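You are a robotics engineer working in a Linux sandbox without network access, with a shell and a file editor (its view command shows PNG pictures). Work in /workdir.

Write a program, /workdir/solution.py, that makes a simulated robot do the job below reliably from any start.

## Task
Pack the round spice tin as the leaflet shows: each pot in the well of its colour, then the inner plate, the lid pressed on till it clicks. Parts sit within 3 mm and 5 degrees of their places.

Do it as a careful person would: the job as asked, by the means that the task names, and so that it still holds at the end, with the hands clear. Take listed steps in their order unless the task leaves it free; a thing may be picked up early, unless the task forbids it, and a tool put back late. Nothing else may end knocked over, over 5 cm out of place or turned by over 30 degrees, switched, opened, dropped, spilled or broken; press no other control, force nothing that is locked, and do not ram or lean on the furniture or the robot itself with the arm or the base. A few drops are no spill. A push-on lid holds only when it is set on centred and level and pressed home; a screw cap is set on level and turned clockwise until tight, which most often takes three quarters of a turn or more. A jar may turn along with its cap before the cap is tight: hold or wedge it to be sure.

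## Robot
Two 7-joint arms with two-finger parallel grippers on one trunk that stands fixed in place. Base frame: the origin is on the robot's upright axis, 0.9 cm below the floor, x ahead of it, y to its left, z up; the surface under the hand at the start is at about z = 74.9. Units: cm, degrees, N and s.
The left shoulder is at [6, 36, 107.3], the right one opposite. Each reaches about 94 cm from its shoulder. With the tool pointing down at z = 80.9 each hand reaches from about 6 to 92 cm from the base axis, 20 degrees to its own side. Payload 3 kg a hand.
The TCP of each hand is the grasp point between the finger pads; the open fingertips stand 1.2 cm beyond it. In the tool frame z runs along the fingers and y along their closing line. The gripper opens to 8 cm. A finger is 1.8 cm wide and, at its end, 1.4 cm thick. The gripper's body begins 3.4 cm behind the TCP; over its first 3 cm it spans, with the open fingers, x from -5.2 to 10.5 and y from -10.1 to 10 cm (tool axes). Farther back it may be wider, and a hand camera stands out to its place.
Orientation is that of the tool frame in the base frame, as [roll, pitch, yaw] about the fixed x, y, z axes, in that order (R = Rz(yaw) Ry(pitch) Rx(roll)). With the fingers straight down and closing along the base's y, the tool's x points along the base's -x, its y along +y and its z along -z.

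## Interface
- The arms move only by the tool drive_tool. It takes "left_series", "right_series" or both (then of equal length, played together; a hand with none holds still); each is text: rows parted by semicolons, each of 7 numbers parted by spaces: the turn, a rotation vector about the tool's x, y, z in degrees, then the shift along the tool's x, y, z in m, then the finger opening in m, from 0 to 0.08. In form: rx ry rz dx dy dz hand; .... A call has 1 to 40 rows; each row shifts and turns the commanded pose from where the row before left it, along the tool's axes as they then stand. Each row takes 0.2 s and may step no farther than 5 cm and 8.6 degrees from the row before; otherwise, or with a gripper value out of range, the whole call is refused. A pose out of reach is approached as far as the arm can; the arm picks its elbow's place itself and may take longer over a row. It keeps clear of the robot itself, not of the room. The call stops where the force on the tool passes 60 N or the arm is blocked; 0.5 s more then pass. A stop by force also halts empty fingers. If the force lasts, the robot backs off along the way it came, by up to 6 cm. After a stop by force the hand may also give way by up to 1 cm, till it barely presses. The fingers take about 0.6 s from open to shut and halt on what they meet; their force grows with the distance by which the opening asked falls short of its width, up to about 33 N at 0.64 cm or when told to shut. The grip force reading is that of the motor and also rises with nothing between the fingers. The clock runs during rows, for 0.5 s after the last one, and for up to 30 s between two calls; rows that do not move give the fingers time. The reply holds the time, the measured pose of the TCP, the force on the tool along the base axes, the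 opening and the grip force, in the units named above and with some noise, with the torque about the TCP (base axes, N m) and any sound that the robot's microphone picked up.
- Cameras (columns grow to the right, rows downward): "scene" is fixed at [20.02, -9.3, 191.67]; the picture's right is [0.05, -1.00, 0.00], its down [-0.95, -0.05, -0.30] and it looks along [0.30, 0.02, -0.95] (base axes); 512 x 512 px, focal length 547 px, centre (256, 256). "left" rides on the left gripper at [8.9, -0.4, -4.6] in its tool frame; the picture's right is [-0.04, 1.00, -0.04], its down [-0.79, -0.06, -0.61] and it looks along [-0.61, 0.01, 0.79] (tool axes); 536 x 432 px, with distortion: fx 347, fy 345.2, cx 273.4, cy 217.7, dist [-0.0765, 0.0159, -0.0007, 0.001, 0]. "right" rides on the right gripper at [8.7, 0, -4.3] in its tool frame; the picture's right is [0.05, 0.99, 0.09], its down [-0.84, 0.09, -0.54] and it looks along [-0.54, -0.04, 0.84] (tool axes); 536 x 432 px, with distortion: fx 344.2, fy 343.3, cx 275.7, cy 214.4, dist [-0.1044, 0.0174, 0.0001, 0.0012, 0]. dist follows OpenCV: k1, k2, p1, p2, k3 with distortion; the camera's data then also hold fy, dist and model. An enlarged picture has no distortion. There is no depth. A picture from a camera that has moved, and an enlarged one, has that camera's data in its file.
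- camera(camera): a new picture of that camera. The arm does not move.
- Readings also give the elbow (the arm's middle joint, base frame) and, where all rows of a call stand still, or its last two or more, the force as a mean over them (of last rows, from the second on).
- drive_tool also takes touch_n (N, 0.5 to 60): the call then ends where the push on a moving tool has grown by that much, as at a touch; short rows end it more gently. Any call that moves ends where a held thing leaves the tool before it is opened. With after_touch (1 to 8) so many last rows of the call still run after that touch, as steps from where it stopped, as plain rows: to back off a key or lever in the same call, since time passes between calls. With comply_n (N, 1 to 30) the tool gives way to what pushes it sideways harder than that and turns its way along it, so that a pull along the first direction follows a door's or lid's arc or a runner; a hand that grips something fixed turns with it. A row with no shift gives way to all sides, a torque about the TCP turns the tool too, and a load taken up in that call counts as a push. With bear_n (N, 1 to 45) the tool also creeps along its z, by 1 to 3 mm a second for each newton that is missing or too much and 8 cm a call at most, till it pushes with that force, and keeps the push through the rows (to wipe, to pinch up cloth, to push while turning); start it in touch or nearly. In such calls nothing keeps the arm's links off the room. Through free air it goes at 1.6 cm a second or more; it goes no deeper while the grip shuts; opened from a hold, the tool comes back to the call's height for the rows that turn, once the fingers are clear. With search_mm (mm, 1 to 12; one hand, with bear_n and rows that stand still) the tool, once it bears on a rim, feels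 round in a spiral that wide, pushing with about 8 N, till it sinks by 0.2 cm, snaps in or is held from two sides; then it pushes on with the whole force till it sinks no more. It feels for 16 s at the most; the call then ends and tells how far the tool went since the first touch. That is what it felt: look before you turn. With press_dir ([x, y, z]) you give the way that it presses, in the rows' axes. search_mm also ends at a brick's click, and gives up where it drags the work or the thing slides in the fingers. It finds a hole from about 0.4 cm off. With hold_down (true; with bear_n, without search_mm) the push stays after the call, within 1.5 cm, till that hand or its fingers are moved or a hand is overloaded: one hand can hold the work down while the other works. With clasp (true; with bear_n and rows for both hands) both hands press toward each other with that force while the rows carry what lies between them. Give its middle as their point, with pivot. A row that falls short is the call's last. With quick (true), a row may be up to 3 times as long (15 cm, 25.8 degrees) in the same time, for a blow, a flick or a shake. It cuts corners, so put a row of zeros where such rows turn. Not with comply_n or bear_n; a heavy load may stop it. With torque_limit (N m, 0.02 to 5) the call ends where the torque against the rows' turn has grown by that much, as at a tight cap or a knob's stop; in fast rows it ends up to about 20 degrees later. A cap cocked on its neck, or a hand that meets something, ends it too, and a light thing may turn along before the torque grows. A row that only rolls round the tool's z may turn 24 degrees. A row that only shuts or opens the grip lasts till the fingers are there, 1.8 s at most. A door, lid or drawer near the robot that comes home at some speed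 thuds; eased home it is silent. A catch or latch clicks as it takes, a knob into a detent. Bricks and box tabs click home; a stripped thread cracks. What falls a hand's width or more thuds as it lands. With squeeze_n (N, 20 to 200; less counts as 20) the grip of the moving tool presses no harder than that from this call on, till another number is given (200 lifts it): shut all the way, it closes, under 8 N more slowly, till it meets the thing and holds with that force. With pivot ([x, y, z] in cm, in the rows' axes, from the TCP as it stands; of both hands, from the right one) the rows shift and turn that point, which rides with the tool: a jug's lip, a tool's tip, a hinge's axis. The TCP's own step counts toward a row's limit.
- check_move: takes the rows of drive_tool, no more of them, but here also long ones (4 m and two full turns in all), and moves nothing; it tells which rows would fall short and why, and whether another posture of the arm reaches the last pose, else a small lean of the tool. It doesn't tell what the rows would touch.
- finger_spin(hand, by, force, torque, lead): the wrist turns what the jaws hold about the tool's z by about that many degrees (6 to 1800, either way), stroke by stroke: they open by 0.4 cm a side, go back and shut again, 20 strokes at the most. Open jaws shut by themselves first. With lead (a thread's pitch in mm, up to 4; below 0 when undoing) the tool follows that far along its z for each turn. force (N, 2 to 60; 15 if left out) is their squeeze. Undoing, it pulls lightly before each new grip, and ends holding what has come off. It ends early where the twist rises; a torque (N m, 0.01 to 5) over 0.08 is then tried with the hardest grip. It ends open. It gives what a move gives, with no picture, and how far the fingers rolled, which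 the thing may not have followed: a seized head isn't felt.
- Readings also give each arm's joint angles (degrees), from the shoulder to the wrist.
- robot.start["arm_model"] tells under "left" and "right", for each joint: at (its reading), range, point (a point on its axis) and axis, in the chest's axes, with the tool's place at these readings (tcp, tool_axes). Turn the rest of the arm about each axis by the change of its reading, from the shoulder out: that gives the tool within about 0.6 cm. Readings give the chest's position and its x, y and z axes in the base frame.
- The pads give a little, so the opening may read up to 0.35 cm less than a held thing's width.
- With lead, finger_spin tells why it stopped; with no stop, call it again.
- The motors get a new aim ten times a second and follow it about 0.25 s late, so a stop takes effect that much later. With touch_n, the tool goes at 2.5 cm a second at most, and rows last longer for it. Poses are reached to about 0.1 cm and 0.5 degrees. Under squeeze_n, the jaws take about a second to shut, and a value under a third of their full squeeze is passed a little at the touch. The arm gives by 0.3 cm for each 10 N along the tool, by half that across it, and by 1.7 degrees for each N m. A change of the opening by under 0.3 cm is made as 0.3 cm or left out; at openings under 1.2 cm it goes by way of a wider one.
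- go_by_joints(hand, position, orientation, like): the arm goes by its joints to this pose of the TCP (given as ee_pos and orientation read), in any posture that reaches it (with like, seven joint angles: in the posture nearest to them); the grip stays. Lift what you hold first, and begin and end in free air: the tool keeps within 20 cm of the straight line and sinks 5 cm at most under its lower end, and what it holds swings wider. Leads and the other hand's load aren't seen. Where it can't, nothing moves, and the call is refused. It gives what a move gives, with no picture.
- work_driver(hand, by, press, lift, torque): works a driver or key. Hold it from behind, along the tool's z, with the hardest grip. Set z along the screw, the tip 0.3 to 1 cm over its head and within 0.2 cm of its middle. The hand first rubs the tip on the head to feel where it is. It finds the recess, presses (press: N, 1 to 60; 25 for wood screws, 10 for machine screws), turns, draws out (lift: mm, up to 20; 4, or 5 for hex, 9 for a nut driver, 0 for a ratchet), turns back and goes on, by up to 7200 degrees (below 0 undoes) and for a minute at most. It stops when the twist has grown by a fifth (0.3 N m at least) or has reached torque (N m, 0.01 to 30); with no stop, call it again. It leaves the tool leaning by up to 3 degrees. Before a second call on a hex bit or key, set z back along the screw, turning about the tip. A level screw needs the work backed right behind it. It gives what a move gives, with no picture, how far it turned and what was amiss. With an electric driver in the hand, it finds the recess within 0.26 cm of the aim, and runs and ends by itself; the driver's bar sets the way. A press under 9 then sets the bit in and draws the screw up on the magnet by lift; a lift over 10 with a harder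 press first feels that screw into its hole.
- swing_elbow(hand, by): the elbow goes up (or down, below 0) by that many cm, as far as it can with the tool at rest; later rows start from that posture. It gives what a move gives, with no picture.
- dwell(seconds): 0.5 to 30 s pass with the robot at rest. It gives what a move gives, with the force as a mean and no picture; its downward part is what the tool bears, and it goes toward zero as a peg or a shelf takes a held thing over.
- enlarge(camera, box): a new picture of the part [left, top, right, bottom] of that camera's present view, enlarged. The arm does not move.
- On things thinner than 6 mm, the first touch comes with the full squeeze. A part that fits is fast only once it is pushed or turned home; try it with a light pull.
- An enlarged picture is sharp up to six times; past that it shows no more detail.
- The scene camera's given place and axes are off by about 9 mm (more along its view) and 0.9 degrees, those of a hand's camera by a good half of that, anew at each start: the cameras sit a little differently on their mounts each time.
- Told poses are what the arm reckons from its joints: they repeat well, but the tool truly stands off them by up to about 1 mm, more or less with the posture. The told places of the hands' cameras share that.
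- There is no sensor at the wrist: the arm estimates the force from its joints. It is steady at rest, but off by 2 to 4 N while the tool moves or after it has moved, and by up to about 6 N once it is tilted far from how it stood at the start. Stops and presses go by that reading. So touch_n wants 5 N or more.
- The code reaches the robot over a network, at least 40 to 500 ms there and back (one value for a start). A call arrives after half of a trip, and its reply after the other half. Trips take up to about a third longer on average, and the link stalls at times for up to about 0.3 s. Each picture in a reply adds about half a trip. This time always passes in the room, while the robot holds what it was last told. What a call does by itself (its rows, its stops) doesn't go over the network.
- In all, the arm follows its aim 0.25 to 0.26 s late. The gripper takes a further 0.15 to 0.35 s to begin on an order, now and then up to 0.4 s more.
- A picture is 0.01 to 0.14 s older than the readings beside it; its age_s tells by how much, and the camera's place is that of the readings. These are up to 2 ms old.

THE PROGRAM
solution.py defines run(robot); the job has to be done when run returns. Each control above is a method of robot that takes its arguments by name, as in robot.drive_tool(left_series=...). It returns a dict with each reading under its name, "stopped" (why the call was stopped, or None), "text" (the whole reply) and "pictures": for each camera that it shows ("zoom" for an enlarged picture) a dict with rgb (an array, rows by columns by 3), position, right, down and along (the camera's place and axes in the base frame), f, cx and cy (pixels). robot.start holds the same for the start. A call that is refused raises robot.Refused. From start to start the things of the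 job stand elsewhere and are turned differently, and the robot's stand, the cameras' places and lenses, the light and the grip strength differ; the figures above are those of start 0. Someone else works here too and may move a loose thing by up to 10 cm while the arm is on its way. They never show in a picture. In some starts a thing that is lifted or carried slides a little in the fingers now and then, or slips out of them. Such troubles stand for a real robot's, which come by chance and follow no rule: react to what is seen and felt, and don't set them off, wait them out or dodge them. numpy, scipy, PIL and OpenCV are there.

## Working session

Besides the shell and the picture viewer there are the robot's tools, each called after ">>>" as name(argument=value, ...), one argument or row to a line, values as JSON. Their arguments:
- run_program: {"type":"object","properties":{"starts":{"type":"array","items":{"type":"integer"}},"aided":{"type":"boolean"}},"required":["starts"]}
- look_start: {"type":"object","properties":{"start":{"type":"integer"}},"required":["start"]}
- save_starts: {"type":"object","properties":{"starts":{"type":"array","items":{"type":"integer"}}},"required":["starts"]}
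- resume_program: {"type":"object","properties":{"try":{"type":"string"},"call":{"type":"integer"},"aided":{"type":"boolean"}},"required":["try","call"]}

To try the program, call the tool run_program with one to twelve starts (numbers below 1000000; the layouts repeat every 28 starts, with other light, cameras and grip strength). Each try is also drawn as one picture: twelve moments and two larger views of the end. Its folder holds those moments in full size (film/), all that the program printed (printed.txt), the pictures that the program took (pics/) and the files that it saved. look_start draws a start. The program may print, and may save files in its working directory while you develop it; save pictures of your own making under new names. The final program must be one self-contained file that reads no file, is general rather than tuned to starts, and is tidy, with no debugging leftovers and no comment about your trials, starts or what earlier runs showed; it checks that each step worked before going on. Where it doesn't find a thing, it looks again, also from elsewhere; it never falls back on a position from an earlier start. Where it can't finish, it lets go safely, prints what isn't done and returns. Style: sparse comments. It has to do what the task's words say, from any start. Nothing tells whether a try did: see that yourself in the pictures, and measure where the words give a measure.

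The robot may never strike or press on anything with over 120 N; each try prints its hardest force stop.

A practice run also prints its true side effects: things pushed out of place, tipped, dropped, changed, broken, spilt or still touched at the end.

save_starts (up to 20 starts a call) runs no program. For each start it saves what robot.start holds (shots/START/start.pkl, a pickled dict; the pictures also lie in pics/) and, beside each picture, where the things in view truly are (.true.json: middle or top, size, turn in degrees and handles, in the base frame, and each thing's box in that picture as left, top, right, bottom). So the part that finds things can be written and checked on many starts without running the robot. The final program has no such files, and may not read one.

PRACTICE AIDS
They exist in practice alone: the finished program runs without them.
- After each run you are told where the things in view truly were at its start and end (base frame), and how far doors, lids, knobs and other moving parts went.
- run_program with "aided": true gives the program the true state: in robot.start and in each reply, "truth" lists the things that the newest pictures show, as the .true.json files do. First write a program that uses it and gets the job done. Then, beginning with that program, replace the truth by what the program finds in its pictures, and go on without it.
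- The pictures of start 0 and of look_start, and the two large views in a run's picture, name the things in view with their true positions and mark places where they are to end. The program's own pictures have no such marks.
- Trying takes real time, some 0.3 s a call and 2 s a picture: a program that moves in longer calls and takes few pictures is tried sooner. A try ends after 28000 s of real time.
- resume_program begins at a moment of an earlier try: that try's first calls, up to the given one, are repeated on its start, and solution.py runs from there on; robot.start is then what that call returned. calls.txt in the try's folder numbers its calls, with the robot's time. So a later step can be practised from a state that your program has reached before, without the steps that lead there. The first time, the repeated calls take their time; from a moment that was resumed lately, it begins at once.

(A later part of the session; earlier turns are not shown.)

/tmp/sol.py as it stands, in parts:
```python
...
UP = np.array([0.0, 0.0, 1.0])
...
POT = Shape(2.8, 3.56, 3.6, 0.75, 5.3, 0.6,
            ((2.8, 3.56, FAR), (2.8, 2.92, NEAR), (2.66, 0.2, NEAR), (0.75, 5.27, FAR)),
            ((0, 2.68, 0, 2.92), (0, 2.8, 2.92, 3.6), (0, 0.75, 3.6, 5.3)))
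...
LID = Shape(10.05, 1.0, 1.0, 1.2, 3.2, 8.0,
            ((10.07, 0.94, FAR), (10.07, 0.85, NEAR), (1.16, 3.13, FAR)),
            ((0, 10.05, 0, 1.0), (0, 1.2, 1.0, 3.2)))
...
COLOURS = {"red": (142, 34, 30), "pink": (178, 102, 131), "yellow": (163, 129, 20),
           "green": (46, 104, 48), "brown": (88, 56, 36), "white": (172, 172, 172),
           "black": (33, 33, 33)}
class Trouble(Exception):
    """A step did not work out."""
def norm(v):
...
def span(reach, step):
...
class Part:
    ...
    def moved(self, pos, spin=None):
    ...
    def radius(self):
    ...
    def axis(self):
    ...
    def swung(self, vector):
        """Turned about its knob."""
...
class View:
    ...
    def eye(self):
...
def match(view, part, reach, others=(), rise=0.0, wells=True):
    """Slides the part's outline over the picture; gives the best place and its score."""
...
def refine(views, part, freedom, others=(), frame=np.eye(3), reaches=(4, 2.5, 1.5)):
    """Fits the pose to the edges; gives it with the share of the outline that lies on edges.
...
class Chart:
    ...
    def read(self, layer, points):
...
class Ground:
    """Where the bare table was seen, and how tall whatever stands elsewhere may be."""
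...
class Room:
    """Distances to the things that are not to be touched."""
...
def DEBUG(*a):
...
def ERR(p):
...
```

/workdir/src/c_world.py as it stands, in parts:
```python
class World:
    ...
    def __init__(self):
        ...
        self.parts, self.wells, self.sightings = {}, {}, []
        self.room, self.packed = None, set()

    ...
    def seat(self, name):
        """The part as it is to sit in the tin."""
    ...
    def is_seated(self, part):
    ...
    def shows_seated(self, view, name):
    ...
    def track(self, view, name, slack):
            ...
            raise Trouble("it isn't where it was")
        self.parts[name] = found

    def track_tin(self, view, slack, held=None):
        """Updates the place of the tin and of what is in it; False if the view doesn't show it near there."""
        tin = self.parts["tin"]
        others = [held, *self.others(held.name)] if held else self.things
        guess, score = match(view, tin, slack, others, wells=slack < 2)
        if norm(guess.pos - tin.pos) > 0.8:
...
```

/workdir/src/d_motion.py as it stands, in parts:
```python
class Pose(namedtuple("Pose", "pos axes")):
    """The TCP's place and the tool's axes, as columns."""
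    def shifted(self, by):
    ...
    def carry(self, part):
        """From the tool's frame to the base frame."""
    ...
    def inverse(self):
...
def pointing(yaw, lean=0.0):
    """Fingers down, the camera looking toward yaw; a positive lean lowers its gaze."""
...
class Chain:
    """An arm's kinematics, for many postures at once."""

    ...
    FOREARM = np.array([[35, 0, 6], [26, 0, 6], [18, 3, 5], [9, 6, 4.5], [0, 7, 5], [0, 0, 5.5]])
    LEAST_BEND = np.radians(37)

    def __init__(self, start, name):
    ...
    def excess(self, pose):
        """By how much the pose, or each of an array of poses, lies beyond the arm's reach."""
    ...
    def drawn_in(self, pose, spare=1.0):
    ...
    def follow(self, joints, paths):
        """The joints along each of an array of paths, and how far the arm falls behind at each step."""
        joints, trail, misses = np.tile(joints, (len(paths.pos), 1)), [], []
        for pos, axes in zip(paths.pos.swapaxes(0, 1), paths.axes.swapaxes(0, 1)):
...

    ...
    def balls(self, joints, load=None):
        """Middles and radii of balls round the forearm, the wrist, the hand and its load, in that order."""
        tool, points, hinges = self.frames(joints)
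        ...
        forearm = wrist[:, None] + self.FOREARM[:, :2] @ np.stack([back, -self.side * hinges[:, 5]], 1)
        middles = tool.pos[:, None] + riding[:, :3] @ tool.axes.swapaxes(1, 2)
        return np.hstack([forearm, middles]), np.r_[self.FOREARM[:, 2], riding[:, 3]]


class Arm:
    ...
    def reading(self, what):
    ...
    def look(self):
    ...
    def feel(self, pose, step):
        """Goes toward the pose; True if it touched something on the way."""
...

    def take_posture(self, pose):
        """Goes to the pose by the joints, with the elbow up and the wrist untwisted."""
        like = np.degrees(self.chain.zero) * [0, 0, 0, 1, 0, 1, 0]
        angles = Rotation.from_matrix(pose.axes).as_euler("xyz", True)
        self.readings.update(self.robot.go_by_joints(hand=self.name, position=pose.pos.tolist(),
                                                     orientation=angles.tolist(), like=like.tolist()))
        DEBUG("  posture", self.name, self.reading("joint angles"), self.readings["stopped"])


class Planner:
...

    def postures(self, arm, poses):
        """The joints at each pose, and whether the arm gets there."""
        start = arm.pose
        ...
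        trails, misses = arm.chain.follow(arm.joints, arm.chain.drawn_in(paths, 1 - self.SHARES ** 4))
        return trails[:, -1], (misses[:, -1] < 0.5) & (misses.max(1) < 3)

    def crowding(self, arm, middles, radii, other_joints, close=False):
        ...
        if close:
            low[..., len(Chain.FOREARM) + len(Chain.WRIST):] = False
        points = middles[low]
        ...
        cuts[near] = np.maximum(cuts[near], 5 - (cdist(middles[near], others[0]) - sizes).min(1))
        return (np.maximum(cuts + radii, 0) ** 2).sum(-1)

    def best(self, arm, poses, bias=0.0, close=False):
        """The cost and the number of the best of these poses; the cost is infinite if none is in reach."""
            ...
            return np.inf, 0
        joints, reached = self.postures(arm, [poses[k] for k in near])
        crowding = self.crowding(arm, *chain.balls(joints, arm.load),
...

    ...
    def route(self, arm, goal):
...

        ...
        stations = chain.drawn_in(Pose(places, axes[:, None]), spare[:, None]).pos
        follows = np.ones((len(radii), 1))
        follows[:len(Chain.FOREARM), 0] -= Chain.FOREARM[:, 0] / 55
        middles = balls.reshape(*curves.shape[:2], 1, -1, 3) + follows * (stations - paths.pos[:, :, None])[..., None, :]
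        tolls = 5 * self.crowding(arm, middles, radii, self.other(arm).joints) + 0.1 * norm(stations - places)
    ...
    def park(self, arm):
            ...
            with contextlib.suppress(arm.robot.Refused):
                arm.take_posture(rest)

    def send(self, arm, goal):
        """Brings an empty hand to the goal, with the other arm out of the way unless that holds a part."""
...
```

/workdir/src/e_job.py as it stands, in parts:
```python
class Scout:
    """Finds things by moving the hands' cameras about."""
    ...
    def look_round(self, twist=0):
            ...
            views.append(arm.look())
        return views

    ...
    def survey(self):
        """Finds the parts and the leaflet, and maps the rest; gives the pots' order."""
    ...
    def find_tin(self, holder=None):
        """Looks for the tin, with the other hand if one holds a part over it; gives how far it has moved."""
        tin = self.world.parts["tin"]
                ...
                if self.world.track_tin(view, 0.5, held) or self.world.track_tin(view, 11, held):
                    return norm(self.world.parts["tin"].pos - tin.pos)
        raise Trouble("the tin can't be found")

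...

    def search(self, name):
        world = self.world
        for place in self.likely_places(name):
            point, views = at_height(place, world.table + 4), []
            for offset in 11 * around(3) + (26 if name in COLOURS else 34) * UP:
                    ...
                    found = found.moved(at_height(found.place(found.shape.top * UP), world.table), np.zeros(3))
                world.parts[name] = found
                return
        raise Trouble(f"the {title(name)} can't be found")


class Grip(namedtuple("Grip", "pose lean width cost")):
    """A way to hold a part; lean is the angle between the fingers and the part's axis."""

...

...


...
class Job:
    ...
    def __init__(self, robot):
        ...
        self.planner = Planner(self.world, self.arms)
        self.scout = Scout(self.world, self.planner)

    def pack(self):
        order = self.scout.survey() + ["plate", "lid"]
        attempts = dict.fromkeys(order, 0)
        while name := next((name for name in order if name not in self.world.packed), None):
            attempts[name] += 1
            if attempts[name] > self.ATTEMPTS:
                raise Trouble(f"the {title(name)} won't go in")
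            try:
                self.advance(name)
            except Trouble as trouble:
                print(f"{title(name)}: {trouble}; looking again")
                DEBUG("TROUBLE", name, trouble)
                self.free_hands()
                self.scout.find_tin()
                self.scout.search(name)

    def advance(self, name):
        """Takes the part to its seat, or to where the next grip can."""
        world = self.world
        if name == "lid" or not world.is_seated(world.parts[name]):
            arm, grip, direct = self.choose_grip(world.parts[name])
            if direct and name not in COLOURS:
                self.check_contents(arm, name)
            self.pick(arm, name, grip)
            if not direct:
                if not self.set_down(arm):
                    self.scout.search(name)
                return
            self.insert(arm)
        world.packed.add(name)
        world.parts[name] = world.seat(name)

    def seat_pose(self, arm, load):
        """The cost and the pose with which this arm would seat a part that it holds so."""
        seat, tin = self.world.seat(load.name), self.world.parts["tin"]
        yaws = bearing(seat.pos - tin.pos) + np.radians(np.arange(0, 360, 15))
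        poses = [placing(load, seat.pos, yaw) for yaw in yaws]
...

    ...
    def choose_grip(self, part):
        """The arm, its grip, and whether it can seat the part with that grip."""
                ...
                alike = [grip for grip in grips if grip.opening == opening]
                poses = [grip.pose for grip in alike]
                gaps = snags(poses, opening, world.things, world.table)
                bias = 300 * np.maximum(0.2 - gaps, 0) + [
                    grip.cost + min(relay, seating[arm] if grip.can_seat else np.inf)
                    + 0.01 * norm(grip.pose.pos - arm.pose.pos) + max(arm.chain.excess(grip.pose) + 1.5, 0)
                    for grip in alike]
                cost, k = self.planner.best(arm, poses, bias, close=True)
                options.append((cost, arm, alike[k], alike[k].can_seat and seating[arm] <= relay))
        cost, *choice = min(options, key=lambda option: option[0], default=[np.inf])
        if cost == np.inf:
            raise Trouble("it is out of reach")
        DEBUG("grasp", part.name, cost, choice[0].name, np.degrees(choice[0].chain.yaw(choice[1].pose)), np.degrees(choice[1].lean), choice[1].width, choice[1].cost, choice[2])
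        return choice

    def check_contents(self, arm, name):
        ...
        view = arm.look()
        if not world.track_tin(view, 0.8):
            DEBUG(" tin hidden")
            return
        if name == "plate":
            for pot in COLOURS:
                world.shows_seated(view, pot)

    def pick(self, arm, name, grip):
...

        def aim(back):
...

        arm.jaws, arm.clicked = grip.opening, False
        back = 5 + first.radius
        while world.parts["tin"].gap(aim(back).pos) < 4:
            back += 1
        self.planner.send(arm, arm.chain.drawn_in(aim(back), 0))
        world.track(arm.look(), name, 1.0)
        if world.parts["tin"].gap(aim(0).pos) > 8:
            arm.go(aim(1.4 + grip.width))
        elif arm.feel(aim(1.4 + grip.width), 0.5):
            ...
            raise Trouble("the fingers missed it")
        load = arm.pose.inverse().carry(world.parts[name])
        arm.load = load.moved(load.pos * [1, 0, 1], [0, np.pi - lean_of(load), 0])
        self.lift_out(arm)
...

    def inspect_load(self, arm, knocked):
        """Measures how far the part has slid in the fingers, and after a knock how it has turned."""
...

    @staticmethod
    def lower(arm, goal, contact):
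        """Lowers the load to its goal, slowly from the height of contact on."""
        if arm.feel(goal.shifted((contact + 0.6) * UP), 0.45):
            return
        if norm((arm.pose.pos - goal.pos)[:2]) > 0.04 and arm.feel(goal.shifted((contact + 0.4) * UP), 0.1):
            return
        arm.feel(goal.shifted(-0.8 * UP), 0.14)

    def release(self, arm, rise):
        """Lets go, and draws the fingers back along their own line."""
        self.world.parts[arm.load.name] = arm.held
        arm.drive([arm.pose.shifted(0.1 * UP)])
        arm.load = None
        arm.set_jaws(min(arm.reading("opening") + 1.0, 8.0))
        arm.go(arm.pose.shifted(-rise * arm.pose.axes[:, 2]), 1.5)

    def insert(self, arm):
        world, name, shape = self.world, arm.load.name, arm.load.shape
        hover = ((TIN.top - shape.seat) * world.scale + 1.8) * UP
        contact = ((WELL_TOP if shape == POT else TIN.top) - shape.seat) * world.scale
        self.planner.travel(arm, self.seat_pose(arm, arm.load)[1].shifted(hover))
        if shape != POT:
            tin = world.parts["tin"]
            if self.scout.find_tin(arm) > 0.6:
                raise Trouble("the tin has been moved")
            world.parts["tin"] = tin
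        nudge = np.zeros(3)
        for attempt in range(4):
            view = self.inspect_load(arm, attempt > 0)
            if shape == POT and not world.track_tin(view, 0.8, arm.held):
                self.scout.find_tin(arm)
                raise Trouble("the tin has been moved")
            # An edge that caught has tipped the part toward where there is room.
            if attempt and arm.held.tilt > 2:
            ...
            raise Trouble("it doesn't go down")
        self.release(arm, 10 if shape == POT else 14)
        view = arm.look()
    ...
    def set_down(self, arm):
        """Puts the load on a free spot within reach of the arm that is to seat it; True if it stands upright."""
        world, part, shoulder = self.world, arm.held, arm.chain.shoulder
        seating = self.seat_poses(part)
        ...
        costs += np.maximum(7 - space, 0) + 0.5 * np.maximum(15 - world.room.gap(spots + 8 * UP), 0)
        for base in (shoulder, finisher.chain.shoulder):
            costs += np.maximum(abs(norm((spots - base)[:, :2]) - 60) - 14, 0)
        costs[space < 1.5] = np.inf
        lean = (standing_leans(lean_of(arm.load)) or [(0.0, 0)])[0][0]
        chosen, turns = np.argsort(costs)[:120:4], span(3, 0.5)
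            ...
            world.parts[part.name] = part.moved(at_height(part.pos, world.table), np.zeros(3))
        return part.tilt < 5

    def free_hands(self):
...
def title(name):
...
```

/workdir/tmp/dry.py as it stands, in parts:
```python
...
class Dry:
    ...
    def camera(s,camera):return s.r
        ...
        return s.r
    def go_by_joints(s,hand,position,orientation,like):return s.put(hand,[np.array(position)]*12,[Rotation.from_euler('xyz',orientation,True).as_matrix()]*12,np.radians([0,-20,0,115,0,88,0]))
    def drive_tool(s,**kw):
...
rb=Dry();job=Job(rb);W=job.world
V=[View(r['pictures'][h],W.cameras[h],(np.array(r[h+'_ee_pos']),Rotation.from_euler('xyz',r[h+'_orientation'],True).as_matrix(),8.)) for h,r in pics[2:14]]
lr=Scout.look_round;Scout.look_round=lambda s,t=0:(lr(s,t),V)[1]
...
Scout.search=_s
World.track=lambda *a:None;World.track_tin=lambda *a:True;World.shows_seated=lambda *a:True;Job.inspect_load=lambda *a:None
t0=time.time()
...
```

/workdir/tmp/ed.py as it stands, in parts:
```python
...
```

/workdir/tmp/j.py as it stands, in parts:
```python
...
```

View /workdir/tmp/g.png

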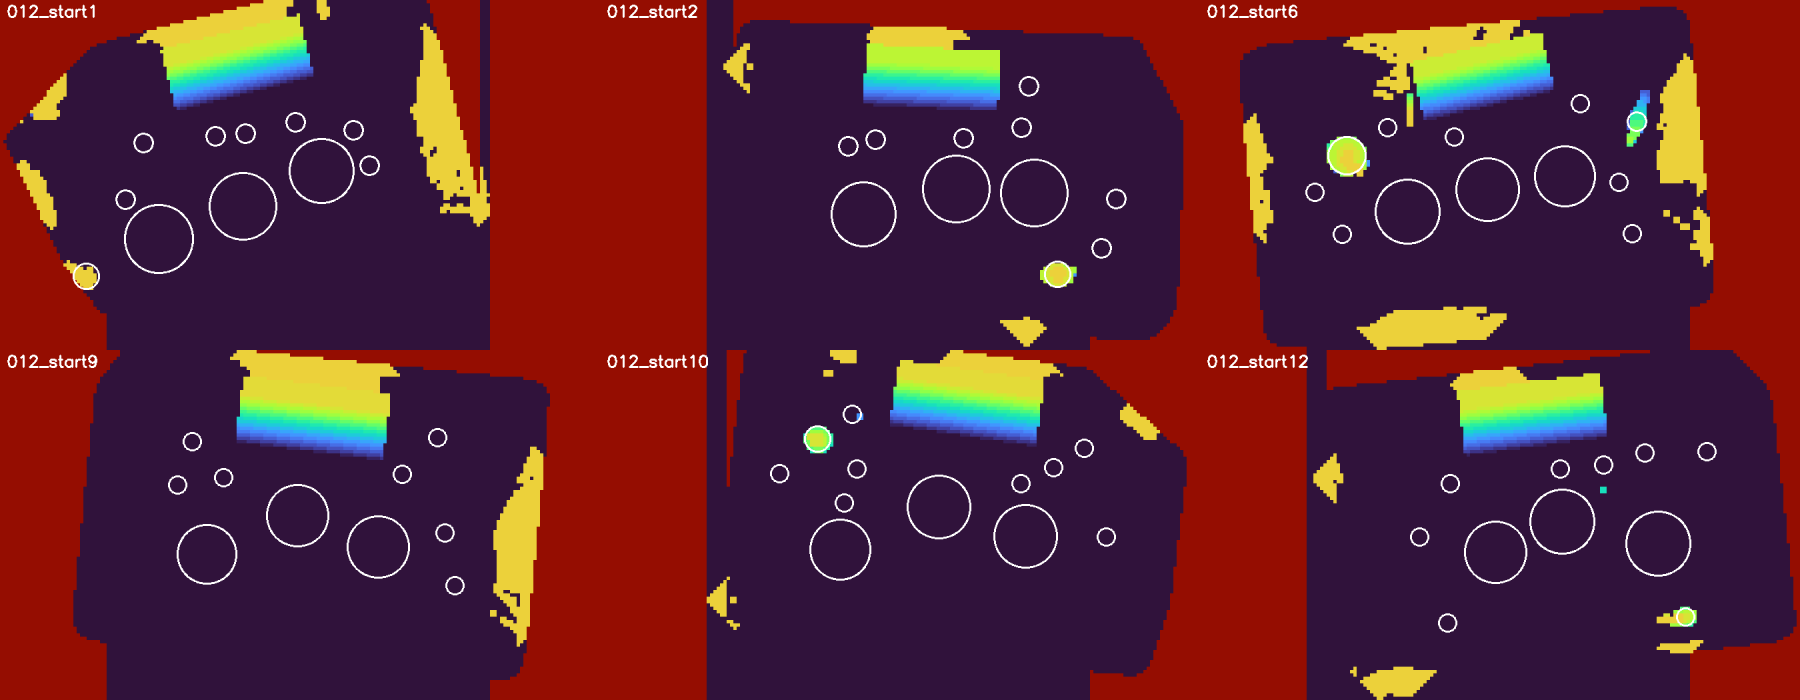

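```bash
cd /workdir/tmp; cat > st.py <<'E'
import sys,re,glob,numpy as np
np.set_printoptions(precision=2,suppress=True,linewidth=170)
D={}
for pat in sys.argv[1:]:
  for f in sorted(glob.glob(f'/workdir/runs/{pat}*/log.txt')):
    for l in open(f):
        w=l.split()
        if len(w)<3 or w[1] not in('see','tin','placed','load','left','searched') or l[4]!=' ':continue
        kind=w[1]+(' '+(w[2] if w[2] in('plate','lid') else 'pot') if w[1] in('see','placed') else '')
        v=[float(x) for x in re.findall(r'-?\d+\.?\d*',l)[1:]]
        D.setdefault(kind,[]).append((v,f.split('/')[3],l.strip()))
def show(kind,key,n=3):
    for v,r,l in sorted([d for d in D.get(kind,[]) if d[0]],key=lambda d:key(d[0]))[:n]:print('  ',r,l)
for k in sorted(D):
    print(k,len(D[k]))
    if k.startswith('see') or k=='tin':show(k,lambda v:v[0]+v[1],5 if k in('tin','see pot') else 1);show(k,lambda v:-np.hypot(*v[5:7]) if len(v)>6 and v[0]>.55 else 0,3 if k=='tin' else 1)
    if k.startswith('placed'):show(k,lambda v:v[0],3 if 'pot' in k else 1);show(k,lambda v:-np.hypot(*v[1:3]),2);show(k,lambda v:-abs(v[3]),1);show(k,lambda v:-v[4],1)
    if k=='load':show(k,lambda v:v[0],2);show(k,lambda v:-np.hypot(*v[8:10]) if len(v)>9 else 0,2);show(k,lambda v:-abs(v[10]) if len(v)>10 else 0,2)
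    if k=='left':show(k,lambda v:-v[0],6);show(k,lambda v:v[0],2)
    if k=='searched':show(k,lambda v:0,8)
E
python3 st.py 012; grep -c "tin hidden" ../runs/012*/log.txt; bash lg 012_start9 215 260 "route|look|placed [a-z]*[^ed] "
```

```text
left 51
   012_start12 279  left 0.35
   012_start6 142  left 0.27
   012_start6 195  left 0.24
   012_start10 248  left 0.20
   012_start12 321  left 0.19
   012_start1 257  left 0.17
   012_start1 235  left -0.80
   012_start6 236  left -0.76
load 51
   012_start1 253  load 0.15 [0.05 -0.00 2.62] [0.05 -0.00 2.93] 0.36 err[-0.07 0.10 -0.31] tilt 0
   012_start10 100  load 0.60 [-0.04 -0.00 5.04] [-0.04 -0.04 5.26] 0.22 err[-0.06 0.03 -0.26] tilt 0
   012_start12 70  load 0.60 [-0.03 0.00 4.99] [-0.03 0.02 5.02] 0.42 err[-0.16 -0.05 -0.12] tilt 1
   012_start10 202  load 0.75 [-0.06 0.00 4.97] [-0.06 -0.08 4.89] 0.50 err[-0.15 0.04 0.06] tilt 1
   012_start1 232  load 0.73 [0.04 0.00 1.98] [0.04 0.00 2.78] 0.36 err[-0.04 0.12 -0.81] tilt 0
   012_start10 222  load 0.70 [-0.00 -0.00 1.96] [0.00 -0.08 2.72] 0.32 err[-0.08 -0.05 -0.76] tilt 0
placed lid 5
   012_start1 266  placed lid 0.98 [-0.05 0.03 0.04] 0.18 err[0.00 -0.02 0.01] tilt 0
   012_start1 266  placed lid 0.98 [-0.05 0.03 0.04] 0.18 err[0.00 -0.02 0.01] tilt 0
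   012_start10 262  placed lid 0.98 [-0.02 0.05 0.07] 0.27 err[-0.12 -0.05 0.01] tilt 0
   012_start10 262  placed lid 0.98 [-0.02 0.05 0.07] 0.27 err[-0.12 -0.05 0.01] tilt 0
   012_start10 262  placed lid 0.98 [-0.02 0.05 0.07] 0.27 err[-0.12 -0.05 0.01] tilt 0
placed plate 5
   012_start10 230  placed plate 0.87 [0.05 -0.06 0.16] 0.68 err[-0.04 -0.15 0.17] tilt 0
   012_start10 230  placed plate 0.87 [0.05 -0.06 0.16] 0.68 err[-0.04 -0.15 0.17] tilt 0
   012_start1 239  placed plate 0.97 [-0.05 -0.04 0.16] 0.08 err[-0.08 0.01 0.15] tilt 0
   012_start1 239  placed plate 0.97 [-0.05 -0.04 0.16] 0.08 err[-0.08 0.01 0.15] tilt 0
   012_start10 230  placed plate 0.87 [0.05 -0.06 0.16] 0.68 err[-0.04 -0.15 0.17] tilt 0
placed pot 76
   012_start12 285  placed pink 0.66 [-0.14 -0.07 0.13] 0.54 err[-0.05 -0.04 0.12] tilt 0
   012_start9 204  placed black 0.66 [-0.11 -0.08 0.02] 0.86 err[-0.10 0.03 0.05] tilt 0
   012_start9 207  placed black 0.68 [-0.10 -0.12 0.05] 0.50 err[-0.03 -0.05 0.07] tilt 0
   012_start9 207  placed yellow 0.78 [-0.26 0.04 0.04] 0.64 err[0.00 0.03 0.06] tilt 0
   012_start9 88  placed yellow 0.75 [-0.12 0.16 0.12] 1.10 err[0.02 0.10 0.14] tilt 0
   012_start10 211  placed brown 0.81 [-0.14 0.02 0.21] 1.44 err[-0.19 0.02 0.23] tilt 0
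   012_start10 211  placed black 0.76 [-0.10 -0.08 0.16] 2.64 err[-0.21 -0.11 0.19] tilt 0
see lid 10
   012_start10 237  see lid 0.94 0.48 [-0.02 0.08 0.00] err[-0.06 -0.01 -0.03] tilt 0
   012_start9 233  see lid 0.95 0.84 [-0.00 0.04 0.00] err[-0.02 0.14 -0.00] tilt 0
see plate 10
   012_start1 225  see plate 0.76 0.73 [0.02 -0.00 -0.00] err[0.01 0.11 0.02] tilt 0
   012_start10 215  see plate 0.88 0.79 [-0.01 -0.08 0.00] err[-0.10 -0.14 0.05] tilt 0
see pot 138
   012_start2 57  see green 0.05 0.07 [-0.19 -0.53 -0.00] err[1.68 5.23 -0.08] tilt 0
   012_start1 52  see black 0.12 0.13 [0.46 0.33 0.00] err[3.77 -4.10 0.04] tilt 0
   012_start10 93  see black 0.57 0.68 [0.09 0.18 0.00] err[-0.06 -0.04 -0.04] tilt 0
   012_start10 95  see black 0.60 0.68 [-0.00 -0.02 0.00] err[-0.06 -0.06 -0.04] tilt 0
   012_start6 65  see black 0.58 0.72 [-0.03 0.01 -0.00] err[-0.03 0.04 0.07] tilt 0
   012_start10 62  see brown 0.74 0.82 [-0.01 0.06 0.00] err[-0.18 0.17 -0.04] tilt 0
tin 129
   012_start1 162  tin 0.89 0.67 [-0.01 0.05 0.00] err[0.11 0.02 -0.04] tilt 0
   012_start10 81  tin 0.93 0.65 [-0.06 0.03 0.00] err[-0.12 -0.04 -0.03] tilt 0
   012_start10 89  tin 0.92 0.68 [0.01 -0.05 -0.00] err[-0.11 -0.08 -0.03] tilt 0
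   012_start9 97  tin 0.88 0.73 [-0.00 -0.04 -0.00] err[0.04 -0.01 0.04] tilt 0
   012_start1 45  tin 0.90 0.72 [-0.02 0.21 0.00] err[-0.03 0.15 0.04] tilt 0
   012_start9 217  tin 0.92 0.91 [-0.21 -0.01 0.00] err[-0.17 0.01 0.04] tilt 0
   012_start9 51  tin 0.89 0.91 [-0.01 0.13 0.00] err[-0.03 0.16 0.13] tilt 0
   012_start1 45  tin 0.90 0.72 [-0.02 0.21 0.00] err[-0.03 0.15 0.04] tilt 0
../runs/012_start1/log.txt:0
../runs/012_start10/log.txt:0
../runs/012_start12/log.txt:0
../runs/012_start2/log.txt:0
../runs/012_start6/log.txt:0
../runs/012_start9/log.txt:0
215 L 19 [69.81 0.17 86.60] [0.03 0.08 0.08] [-0.10 -2.00 -1.60] 1.57
216 R 17 [47.81 -11.15 100.82] [-0.01 0.01 0.06] [2.70 -0.90 0.90] 2.35
217  tin 0.92 0.91 [-0.21 -0.01 0.00] err[-0.17 0.01 0.04] tilt 0
218  load 0.78 [0.06 -0.00 1.95] [0.06 -0.04 2.34] 0.30 err[0.04 -0.04 0.12] tilt 0
219 L 3 [69.85 0.11 86.07] [0.05 -0.01 -0.03] [-0.20 -2.60 -2.70] 1.57
220 L 1 [69.75 0.15 85.72] [-0.05 0.03 0.02] [-0.70 -2.90 -1.90] 1.57
221 L 3 [69.83 0.10 85.45] [0.03 -0.02 -0.05] [0.40 -1.80 -3.00] 1.57
222 L 25 [69.84 0.08 82.78] [0.04 -0.04 0.79] [0.40 -3.30 -1.80] 1.57 row 22: TOUCH
222  left -0.01
223 L 1 [69.85 0.07 82.79] [0.01 -0.01 -0.09] [0.30 -3.50 -1.70] 1.57
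224 L 3 [69.85 0.08 82.89] [0.00 0.01 0.10] [1.40 -2.40 -0.90] 2.58
225 L 11 [69.71 0.11 96.88] [-0.06 0.01 -0.01] [0.80 -1.50 -0.60] 2.58
226  tin 0.97 0.99 [-0.04 0.02 0.00] err[-0.01 0.03 0.04] tilt 0
226  placed plate 0.95 [0.04 0.01 0.14] 0.35 err[-0.07 0.04 0.17] tilt 0
226 grasp lid 0.34 right 12.52 0.00 2.22 0.00 True
227 L 22 [45.03 34.10 127.93] [0.03 0.10 -0.07] [0.10 -3.80 -0.30] 2.58
228 R 10 [69.71 0.15 96.67] [0.02 0.02 0.03] [1.60 -1.50 0.00] 2.35
229  tin 0.97 0.99 [-0.03 0.05 -0.00] err[-0.04 0.08 0.04] tilt 0
230 R 11 [60.25 -24.01 91.50] [-0.03 -0.05 0.01] [1.50 -0.80 -1.30] 4.06
231  see lid 0.97 0.99 [-0.00 0.06 0.00] err[-0.02 0.10 -0.00] tilt 0
232 R 7 [60.27 -23.88 80.78] [-0.01 0.02 -0.03] [2.00 -0.50 -1.50] 4.06
233  see lid 0.95 0.84 [-0.00 0.04 0.00] err[-0.02 0.14 -0.00] tilt 0
234 R 11 [60.30 -23.81 77.18] [0.02 0.05 -0.01] [1.10 -0.90 -0.20] 4.06
235 R 3 [60.32 -23.81 77.20] [0.02 0.00 0.02] [1.40 -0.50 1.40] 2.13
236 R 5 [60.27 -23.83 79.68] [-0.05 -0.02 -0.02] [3.10 0.20 -3.40] 2.13
237 R 15 [69.68 0.22 87.04] [-0.03 0.01 -0.01] [2.20 -0.10 -2.10] 2.10
238 L 16 [48.21 11.39 100.89] [-0.01 0.07 -0.06] [0.40 -2.20 -0.70] 2.58
239  tin 0.96 1.00 [-0.07 0.00 0.00] err[-0.11 0.08 0.04] tilt 0
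240  load 0.77 [0.06 -0.00 2.48] [0.06 -0.02 3.04] 0.10 err[-0.05 0.06 0.06] tilt 0
241 R 2 [69.69 0.19 86.78] [-0.01 -0.03 -0.03] [1.50 -0.80 -2.80] 2.10
242 R 1 [69.73 0.25 86.47] [0.03 0.03 0.06] [3.10 -0.60 -1.10] 2.10
243 R 3 [69.71 0.22 86.25] [0.01 -0.00 0.04] [2.40 -1.60 -0.70] 2.10
244 R 14 [69.72 0.23 85.33] [0.02 0.01 0.97] [2.40 -1.60 1.10] 2.10 row 10: TOUCH
244  left 0.17
245 R 3 [69.72 0.24 85.33] [-0.02 0.02 0.25] [1.30 -2.20 4.50] 2.10
246 R 3 [69.73 0.24 85.32] [-0.00 0.02 0.24] [-0.90 -2.10 8.00] 2.10
247 R 3 [69.73 0.23 85.31] [0.01 0.01 0.24] [-3.10 -3.20 13.00] 2.10
248 R 3 [69.73 0.23 85.31] [0.02 0.03 0.25] [-1.10 -2.00 15.70] 2.10
249 R 3 [69.73 0.23 85.30] [0.01 0.02 0.24] [-2.80 -2.90 19.10] 2.10
250 R 3 [69.69 0.22 85.21] [-0.02 0.01 0.16] [-5.30 -4.10 22.50] 2.10 ['heard: snap']
251 R 5 [69.69 0.22 85.21] [0.03 0.02 -0.90] [1.80 0.50 5.90] 2.10
252 R 2 [69.69 0.22 85.21] [-0.01 -0.00 -0.24] [2.50 0.80 3.30] 2.10
253 R 1 [69.69 0.22 85.21] [0.00 0.00 -0.10] [4.60 2.20 1.10] 2.10
254 R 3 [69.69 0.22 85.21] [0.00 0.00 0.00] [2.00 -1.50 1.00] 3.11
255 R 11 [69.55 0.07 99.16] [-0.08 -0.11 -0.05] [2.10 0.60 -2.40] 3.11
256  placed lid 0.99 [0.01 0.01 0.04] 0.16 err[-0.03 0.09 0.03] tilt 0
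257 L 17 [44.99 34.06 127.91] [-0.01 0.06 -0.09] [0.80 -1.80 0.40] 2.58
258 R 22 [44.94 -33.96 127.92] [-0.06 0.04 -0.08] [1.40 -1.00 -2.10] 3.11
```

```bash
cd /workdir/tmp; cat > a.py <<'E'
from lib import *
from replay import draw
ims=[]
for s,c,n in (('012_start1',232,'plate'),('012_start10',222,'plate'),('012_start1',253,'lid')):
    T,V,W=load(s)
    for cc in (c,c-1):
        v=[v for v in V if v.call==cc][0];ims.append(v.rgb.astype(np.uint8)[...,::-1])
grid(ims[::2]+ims[1::2],3,'g.png')
E
python3 a.py
```

```text
(no output)
```

View /workdir/tmp/g.png

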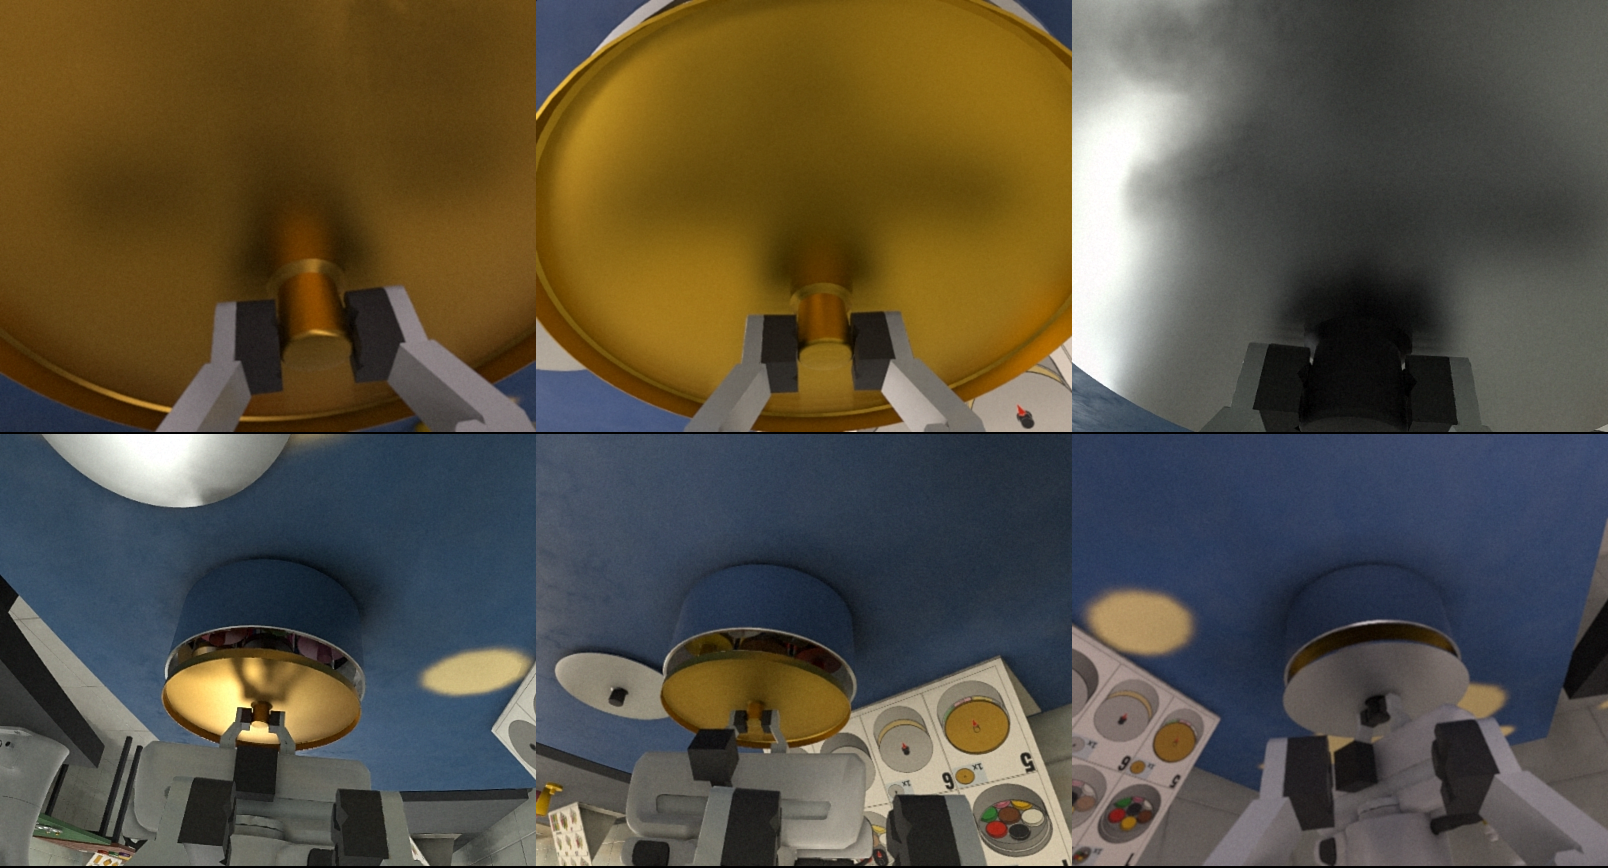

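```bash
cd /workdir/tmp; python3 - <<'E'
from ed import *
ed('d_motion.py',
"""    LEAST_BEND = np.radians(37)
""","""    # Balls: offset along the hinge, and radius.
    ELBOW = np.array([[-4.5, 7], [4.5, 7]])
    # The share of the hand's shift that each ball of the elbow and forearm takes part in.
    YIELD = np.r_[0.45, 0.45, 1 - FOREARM[:, 0] / 65]
    LEAST_BEND = np.radians(37)
""",
"round the forearm, the wrist, the hand and its load, in that order","round the elbow, forearm, wrist, hand and load, in that order",
"""        middles = tool.pos[:, None] + riding[:, :3] @ tool.axes.swapaxes(1, 2)
        return np.hstack([forearm, middles]), np.r_[self.FOREARM[:, 2], riding[:, 3]]
""","""        housing = elbow[:, None] + self.ELBOW[:, :1] * hinges[:, None, 3]
        middles = tool.pos[:, None] + riding[:, :3] @ tool.axes.swapaxes(1, 2)
        return np.hstack([housing, forearm, middles]), np.r_[self.ELBOW[:, 1], self.FOREARM[:, 2], riding[:, 3]]
""",
"low[..., len(Chain.FOREARM) + len(Chain.WRIST):]","low[..., len(Chain.YIELD) + len(Chain.WRIST):]",
"""        return (np.maximum(cuts + radii, 0) ** 2).sum(-1)
""","""        cuts = np.maximum(cuts + radii, 0)
        return (cuts ** 2 * np.clip(cuts - 1, 1, 3)).sum(-1)
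""",
"""        follows = np.ones((len(radii), 1))
        follows[:len(Chain.FOREARM), 0] -= Chain.FOREARM[:, 0] / 55
""","""        follows = np.r_[Chain.YIELD, np.ones(len(radii) - len(Chain.YIELD))][:, None]
""")
ed('c_world.py',"self.room, self.packed = None, set()","self.room, self.packed, self.lost = None, set(), set()",
"""        self.parts[name] = found

    def track_tin""","""        self.parts[name] = found

    def pack(self, name):
        self.packed.add(name)
        self.parts[name] = self.seat(name)

    def track_tin""")
ed('e_job.py','gives how far it has moved."""','gives the view."""',
"return norm(self.world.parts[\"tin\"].pos - tin.pos)","return view",
"""    def search(self, name):
        world = self.world
""","""    def search(self, name):
        world = self.world
        self.find_tin()
""","""                world.parts[name] = found
                return
""","""                world.parts[name] = found
                world.lost.remove(name)
                return
""")
between('e_job.py','        self.scout = Scout(self.world, self.planner)','    def seat_pose(','''        self.scout = Scout(self.world, self.planner)
        self.failed_grips = []

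    def pack(self):
        order = self.scout.survey() + ["plate", "lid"]
        attempts = dict.fromkeys(order, 0)
        while name := next((name for name in order if name not in self.world.packed), None):
            attempts[name] += 1
            if attempts[name] > self.ATTEMPTS:
                raise Trouble(f"the {title(name)} won't go in")
            try:
                for lost in sorted(self.world.lost):
                    self.free_hands()
                    self.scout.search(lost)
                self.advance(name)
            except Trouble as trouble:
                print(f"{title(name)}: {trouble}; looking again")
                DEBUG("TROUBLE", name, trouble)
                self.world.lost.add(name)

    def advance(self, name):
        """Takes the part to its seat, or to where the next grip can."""
        world = self.world
        if name != "lid" and world.is_seated(world.parts[name]):
            world.pack(name)
            return
        arm, grip, direct = self.choose_grip(world.parts[name])
        if direct and name not in COLOURS:
            self.check_contents(arm, name)
            if world.lost:
                return
        self.pick(arm, name, grip)
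        if direct:
            self.insert(arm)
        else:
            self.set_down(arm)

''')
ed('e_job.py',"""                    for grip in alike]
""","""                    for grip in alike]
                for old in self.failed_grips:
                    bias += [60 * max(1 - norm((pose.axes - old.axes).ravel()), 0) * (norm(pose.pos - old.pos) < 2)
                             for pose in poses]
""",
"""        if not world.track_tin(view, 0.8):
            DEBUG(" tin hidden")
            return
        if name == "plate":
            for pot in COLOURS:
                world.shows_seated(view, pot)
""","""        tin, cover = world.parts["tin"], world.parts[name]
        if not world.track_tin(view, 0.8):
            self.scout.find_tin()
        elif name == "plate" and norm((cover.pos - tin.pos)[:2]) > tin.radius + cover.radius:
            world.lost |= {pot for pot in COLOURS if not world.shows_seated(view, pot)}
            world.packed -= world.lost
""",
"""        arm.jaws, arm.clicked = grip.opening, False
""","""        arm.jaws, arm.clicked = grip.opening, False
        self.failed_grips.append(grip.pose)
""",
"""        load = arm.pose.inverse().carry(world.parts[name])
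""","""        self.failed_grips.pop()
        load = arm.pose.inverse().carry(world.parts[name])
""",
"arm.feel(goal.shifted(-0.8 * UP), 0.14)","arm.feel(goal.shifted(-1.2 * UP), 0.14)",
'to seat it; True if it stands upright."""','to seat it."""',
"""        return part.tilt < 5
""","""        else:
            world.lost.add(part.name)
""")
between('e_job.py','    def inspect_load(','    @staticmethod\n    def lower','''    @staticmethod
    def measure_load(arm, view, knocked):
        """Measures how far the part has slid in the fingers, and after a knock how it has turned."""
        axes, swings = arm.pose.axes, np.radians(span(14, 1)) if knocked else [0]
        trials = [match(view, trial.moved(trial.pos - 0.3 * UP), 0.1 * knocked, rise=0.7)
                  for trial in (arm.held.swung(angle * axes[:, 1]) for angle in swings)]
        guess = max(trials, key=lambda trial: trial[1])[0]
        held, share = refine([view], guess, [0.03 * knocked, 0.05, 0.2, 0, 0.02 * knocked, 0], frame=axes)
        DEBUG(" load", share, arm.load.pos, arm.pose.inverse().carry(held).pos, held.tilt, ERR(held))
        if share > 0.4:
            arm.load = arm.pose.inverse().carry(held)

    def sight(self, arm, knocked):
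        """Measures the load against the tin under it. A plate or lid hides both from its own hand's camera."""
        world, tin = self.world, self.world.parts["tin"]
        if arm.load.shape == POT:
            view = arm.look()
            self.measure_load(arm, view, knocked)
            if world.track_tin(view, 0.8, arm.held):
                return
        view = self.scout.find_tin(arm)
        offset = world.parts["tin"].pos - tin.pos
        if norm(offset) > 0.6:
            raise Trouble("the tin has been moved")
        # So small an offset lies between the two arms' reckonings, and holds for the load too.
        arm.load = arm.load.moved(arm.load.pos + offset @ arm.pose.axes)
        if arm.load.shape != POT:
            self.measure_load(arm, view, knocked)

''')
between('e_job.py','''        if shape != POT:
            tin = world.parts["tin"]''','            # An edge that caught','''        nudge = np.zeros(3)
        for attempt in range(4):
            self.sight(arm, attempt > 0)
''')
between('e_job.py','        self.release(arm, 10 if shape','    @staticmethod\n    def press','''        if shape == LID:
            world.pack(name)
        self.release(arm, 10 if shape == POT else 14)
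        view = arm.look()
        if shape != LID:
            world.track_tin(view, 0.8)
        if not world.shows_seated(view, name):
            raise Trouble("it doesn't sit right")
        world.pack(name)

''')
s=open('dry.py').read().replace("Job.inspect_load=lambda *a:None","Job.measure_load=lambda *a:None")
s=s.replace("for h,r in pics[2:14]]","for h,r in pics[2:]];V,V2=V[:12],V[12:]")
s=s.replace("nw=g[","""if not s.startswith(('009','010')):
    n=int([l for l in open(f'/workdir/runs/{s}/log.txt') if l[4:8]=='tin '][0].split()[0]);n=sum(x[0]=='camera' for x in rec[:n])-14
    def _m(s,views,leaflet):W.room=Room(Ground(V+V2[:n-4],W.table),W.things,leaflet)
    Scout.map_room=_m
nw=g[""")
open('dry.py','w').write(s)
E
bash dall 012_start{1,2,6,9,10,12}; grep -A3 "grasp brown" dry_012_start2.txt | grep -v drive
```

```text
012_start1 cpu 35.45401382446289 sim 431.8 miss 0
012_start2 cpu 37.05816912651062 sim 452.8 miss 0
012_start6 cpu 38.75078845024109 sim 455.3 miss 0
012_start9 cpu 39.2089467048645 sim 422.5 miss 0
012_start10 cpu 36.607720613479614 sim 448.1 miss 0
012_start12 Trouble the green pot won't go in cpu 60.16971731185913 sim 646.2 miss 0
012_start2   0 grasp brown 286.76 right 162.91 55.00 1.51 5.71 False
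012_start2   0  route right 23 726.45 92.18 12.17
012_start6   0 grasp brown 142.88 left -107.06 0.00 1.43 0.00 True
012_start6   0  route left 9 2009.24 105.71 54.31
012_start6   0  route left 7 3831.46 133.67 38.48
012_start12   0  route right 1 62.06 5.78 21.54
012_start12   0 grasp green 27.54 right -47.89 -45.00 1.46 6.41 False
  0 grasp brown 286.76 right 162.91 55.00 1.51 5.71 False
  0  route right 0 1.56 0.00 54.41
  0   posture right [0.85 -28.46 1.50 116.31 0.71 92.16 2.19]
--
  0 grasp brown 0.09 right 45.78 0.00 1.51 0.00 True
  0  route right 0 0.37 0.00 13.01
```

```bash
cd /workdir/tmp; grep -E "grasp green|relay" dry_012_start12.txt | tail -6; awk '$1>=271 && $1<=279' ../runs/012_start2/log.txt | grep -v route | cut -c1-190;  python3 j.py 012_start2 273 277; python3 - <<'E'
from ed import *
ed('d_motion.py',
"joints, trail, misses = np.tile(joints, (len(paths.pos), 1)), [], []","joints, trail, misses = np.broadcast_to(joints, (len(paths.pos), 7)), [], []",
'''    def take_posture(self, pose):
        """Goes to the pose by the joints, with the elbow up and the wrist untwisted."""
        like = np.degrees(self.chain.zero) * [0, 0, 0, 1, 0, 1, 0]
        angles = Rotation.from_matrix(pose.axes).as_euler("xyz", True)
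        self.readings.update(self.robot.go_by_joints(hand=self.name, position=pose.pos.tolist(),
                                                     orientation=angles.tolist(), like=like.tolist()))
''','''    def take_posture(self, joints):
        """Takes the posture nearest to these joint angles that leaves the hand where it is."""
        self.readings.update(self.robot.go_by_joints(
            hand=self.name, position=self.reading("ee_pos").tolist(),
            orientation=self.reading("orientation").tolist(), like=np.degrees(joints).tolist()))
''',
"arm.take_posture(rest)","arm.take_posture(arm.joints * [0, 1, 0, 1, 0, 1, 0])",
'''    def postures(self, arm, poses):
        """The joints at each pose, and whether the arm gets there."""''','''    def postures(self, arm, poses, twist=0.0):
        """The joints at each pose, after a twist of the upper arm there, and whether the arm gets there."""''',
"""        return trails[:, -1], (misses[:, -1] < 0.5) & (misses.max(1) < 3)
""","""        reached = misses.max(1) < 3
        for _ in range(3 if twist else 0):
            trails, misses = arm.chain.follow(trails[:, -1] + twist / 3 * Chain.TWIST,
                                              Pose(paths.pos[:, -1:], paths.axes[:, -1:]))
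        return trails[:, -1], reached & (misses[:, -1] < 0.5)
""",
"bias=0.0, close=False):","bias=0.0, close=False, twist=0.0):",
"[poses[k] for k in near])","[poses[k] for k in near], twist)",
"""    LEAST_BEND = np.radians(37)
""","""    LEAST_BEND, TWIST = np.radians(37), np.eye(7)[2]
""")
ed('e_job.py','''class Grip(namedtuple("Grip", "pose lean width cost")):
    """A way to hold a part; lean is the angle between the fingers and the part's axis."""''',
'''class Grip(namedtuple("Grip", "pose lean width cost twist", defaults=[0.0])):
    """A way to hold a part. lean lies between the fingers and the part's axis; twist swings the elbow aside."""''',
"""        self.planner.send(arm, arm.chain.drawn_in(aim(back), 0))
""","""        self.planner.send(arm, arm.chain.drawn_in(aim(back), 0))
        if grip.twist:
            arm.take_posture(arm.joints + grip.twist * Chain.TWIST)
""",
"""                cost, k = self.planner.best(arm, poses, bias, close=True)
                options.append((cost, arm, alike[k], alike[k].can_seat and seating[arm] <= relay))
""","""                for twist in (0.0, 0.6, -0.6):
                    cost, k = self.planner.best(arm, poses, bias + 25 * abs(twist), True, twist)
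                    grip = alike[k]._replace(twist=twist)
                    options.append((cost, arm, grip, grip.can_seat and seating[arm] <= relay))
                    if cost < bias.min() + 15:
                        break
""",
"choice[1].cost, choice[2])","choice[1].cost, choice[1].twist, choice[2])",
"""        for base in (shoulder, finisher.chain.shoulder):
            costs += np.maximum(abs(norm((spots - base)[:, :2]) - 60) - 14, 0)
        costs[space < 1.5] = np.inf
""","""        for chain in (arm.chain, finisher.chain):
            costs += np.maximum(abs(norm((spots - chain.shoulder)[:, :2]) - 60) - 14, 0)
        costs[(space < 1.5) | (finisher.chain.excess(Pose(spots + 3 * UP, pointing(0.0))) > -1.5)] = np.inf
""","world, part, shoulder = self.world, arm.held, arm.chain.shoulder","world, part = self.world, arm.held")
s=open('dry.py').read().replace("np.radians([0,-20,0,115,0,88,0]))","np.radians(like))")
open('dry.py','w').write(s)
E
bash dall 012_start{2,6,12}; grep -A13 "grasp brown" dry_012_start2.txt | grep -v drive
```

```text
  0 grasp green 4.27 right -34.28 0.00 1.46 4.00 True
  0 grasp green 4.27 right -34.28 0.00 1.46 4.00 True
  0 grasp green 4.27 right -34.28 0.00 1.46 4.00 True
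  0 grasp green 4.27 right -34.28 0.00 1.46 4.00 True
  0 grasp green 4.27 right -34.28 0.00 1.46 4.00 True
  0 grasp green 4.27 right -34.28 0.00 1.46 4.00 True
271  fallen brown 3 1.41 0.78 [93.68 -39.15 73.67] 1.23 err[0.03 0.01 -0.05] tilt 0
271 grasp brown 17.78 right 27.91 -35.00 1.51 3.34 False
272   drive right 19 [89.67 -41.31 85.48] [0.02 -0.01 -0.06] [-1.50 1.00 -0.30] 3.30 ['hardest press of base, trunk or arm so far: 59 N', 'stops so far: 5']
273  see brown 0.80 0.87 [0.08 0.07 0.00] err[0.10 0.07 -0.08] tilt 0
274   drive right 4 [92.26 -39.94 81.54] [0.04 -0.03 0.03] [-2.30 0.60 -0.40] 3.30 ['hardest press of base, trunk or arm so far: 59 N', 'stops so far: 5']
275  see brown 0.78 0.73 [0.03 -0.00 -0.00] err[0.12 0.07 -0.08] tilt 0
276   drive right 9 [93.35 -39.43 82.23] [-0.37 -0.30 3.11] [-1.50 -0.40 0.80] 3.30 stopped in row 7 (right hand): the arm was blocked (forearm on something outside); the commanded pose is n
276 TROUBLE brown the hand met something
277   drive right 4 [93.39 -39.37 89.66] [0.04 0.06 0.02] [-1.10 0.80 0.60] 3.30 ['hardest press of base, trunk or arm so far: 59 N', 'stops so far: 6']
277  look [62.70 -17.46 82.42] 1.00
278   drive right 17 [58.72 -20.84 107.94] [-0.08 -0.10 0.03] [-0.80 0.90 0.30] 3.30 ['hardest press of base, trunk or arm so far: 59 N', 'stops so far: 6']
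279  tin 0.87 0.83 [0.01 0.00 0.00] err[0.02 -0.06 -0.07] tilt 0
279  look [93.72 -39.13 77.64] 5.41
274 r 4 [ 92 -40  82] [-180   35 -152] [-11  71  13  55  18  28 -52] [ 38 -40 110] 
276 r 9 [ 93 -39  82] [-180   35 -152] [-10  73  12  48  17  31 -50] [ 38 -40 109] stopped in row 7 (right hand): the arm was blocked
277 r 4 [ 93 -39  90] [-180   35 -152] [-10  64  11  55  17  34 -47] [ 38 -40 114] 
012_start6 cpu 40.570531368255615 sim 455.3 miss 0
012_start2 cpu 41.53949999809265 sim 452.0 miss 1
012_start12 Trouble the green pot won't go in cpu 62.32872915267944 sim 636.3000000000001 miss 0
012_start2   0 grasp brown 236.21 right 162.91 55.00 1.51 5.71 -0.60 False
012_start2   0  route right 22 707.27 82.85 12.17
012_start6   0 grasp brown 143.00 left -107.06 0.00 1.43 0.00 0.00 True
012_start6   0  route left 9 2009.24 105.71 54.31
012_start6   0  route left 7 3831.65 133.69 38.48
012_start12   0  route right 1 62.06 5.78 21.54
012_start12   0 grasp green 27.66 right -47.89 -45.00 1.46 6.41 0.00 False
  0 grasp brown 236.21 right 162.91 55.00 1.51 5.71 -0.60 False
  0  route right 0 1.56 0.00 54.41
  0   posture right [0.58 -28.46 1.69 116.31 0.80 92.16 2.09]
  0  route right 6 18.51 0.02 54.41
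  0 MISS 1.99 [20.67 65.40 -39.22 66.02 -109.20 -7.16 -32.11] [87.15 -37.21 83.74]
  0   posture right [22.13 67.03 -43.15 66.73 -102.09 -8.98 -35.73]
  0  relay 3.26 [77.03 -53.63 79.27] 55.00
  0  route right 22 707.27 82.85 12.17
--
  0 grasp brown 0.09 right 45.78 0.00 1.51 0.00 0.00 True
  0  route right 0 0.37 0.00 13.01
  0  route right 1 14.76 0.00 15.77
  0  left -0.40
```

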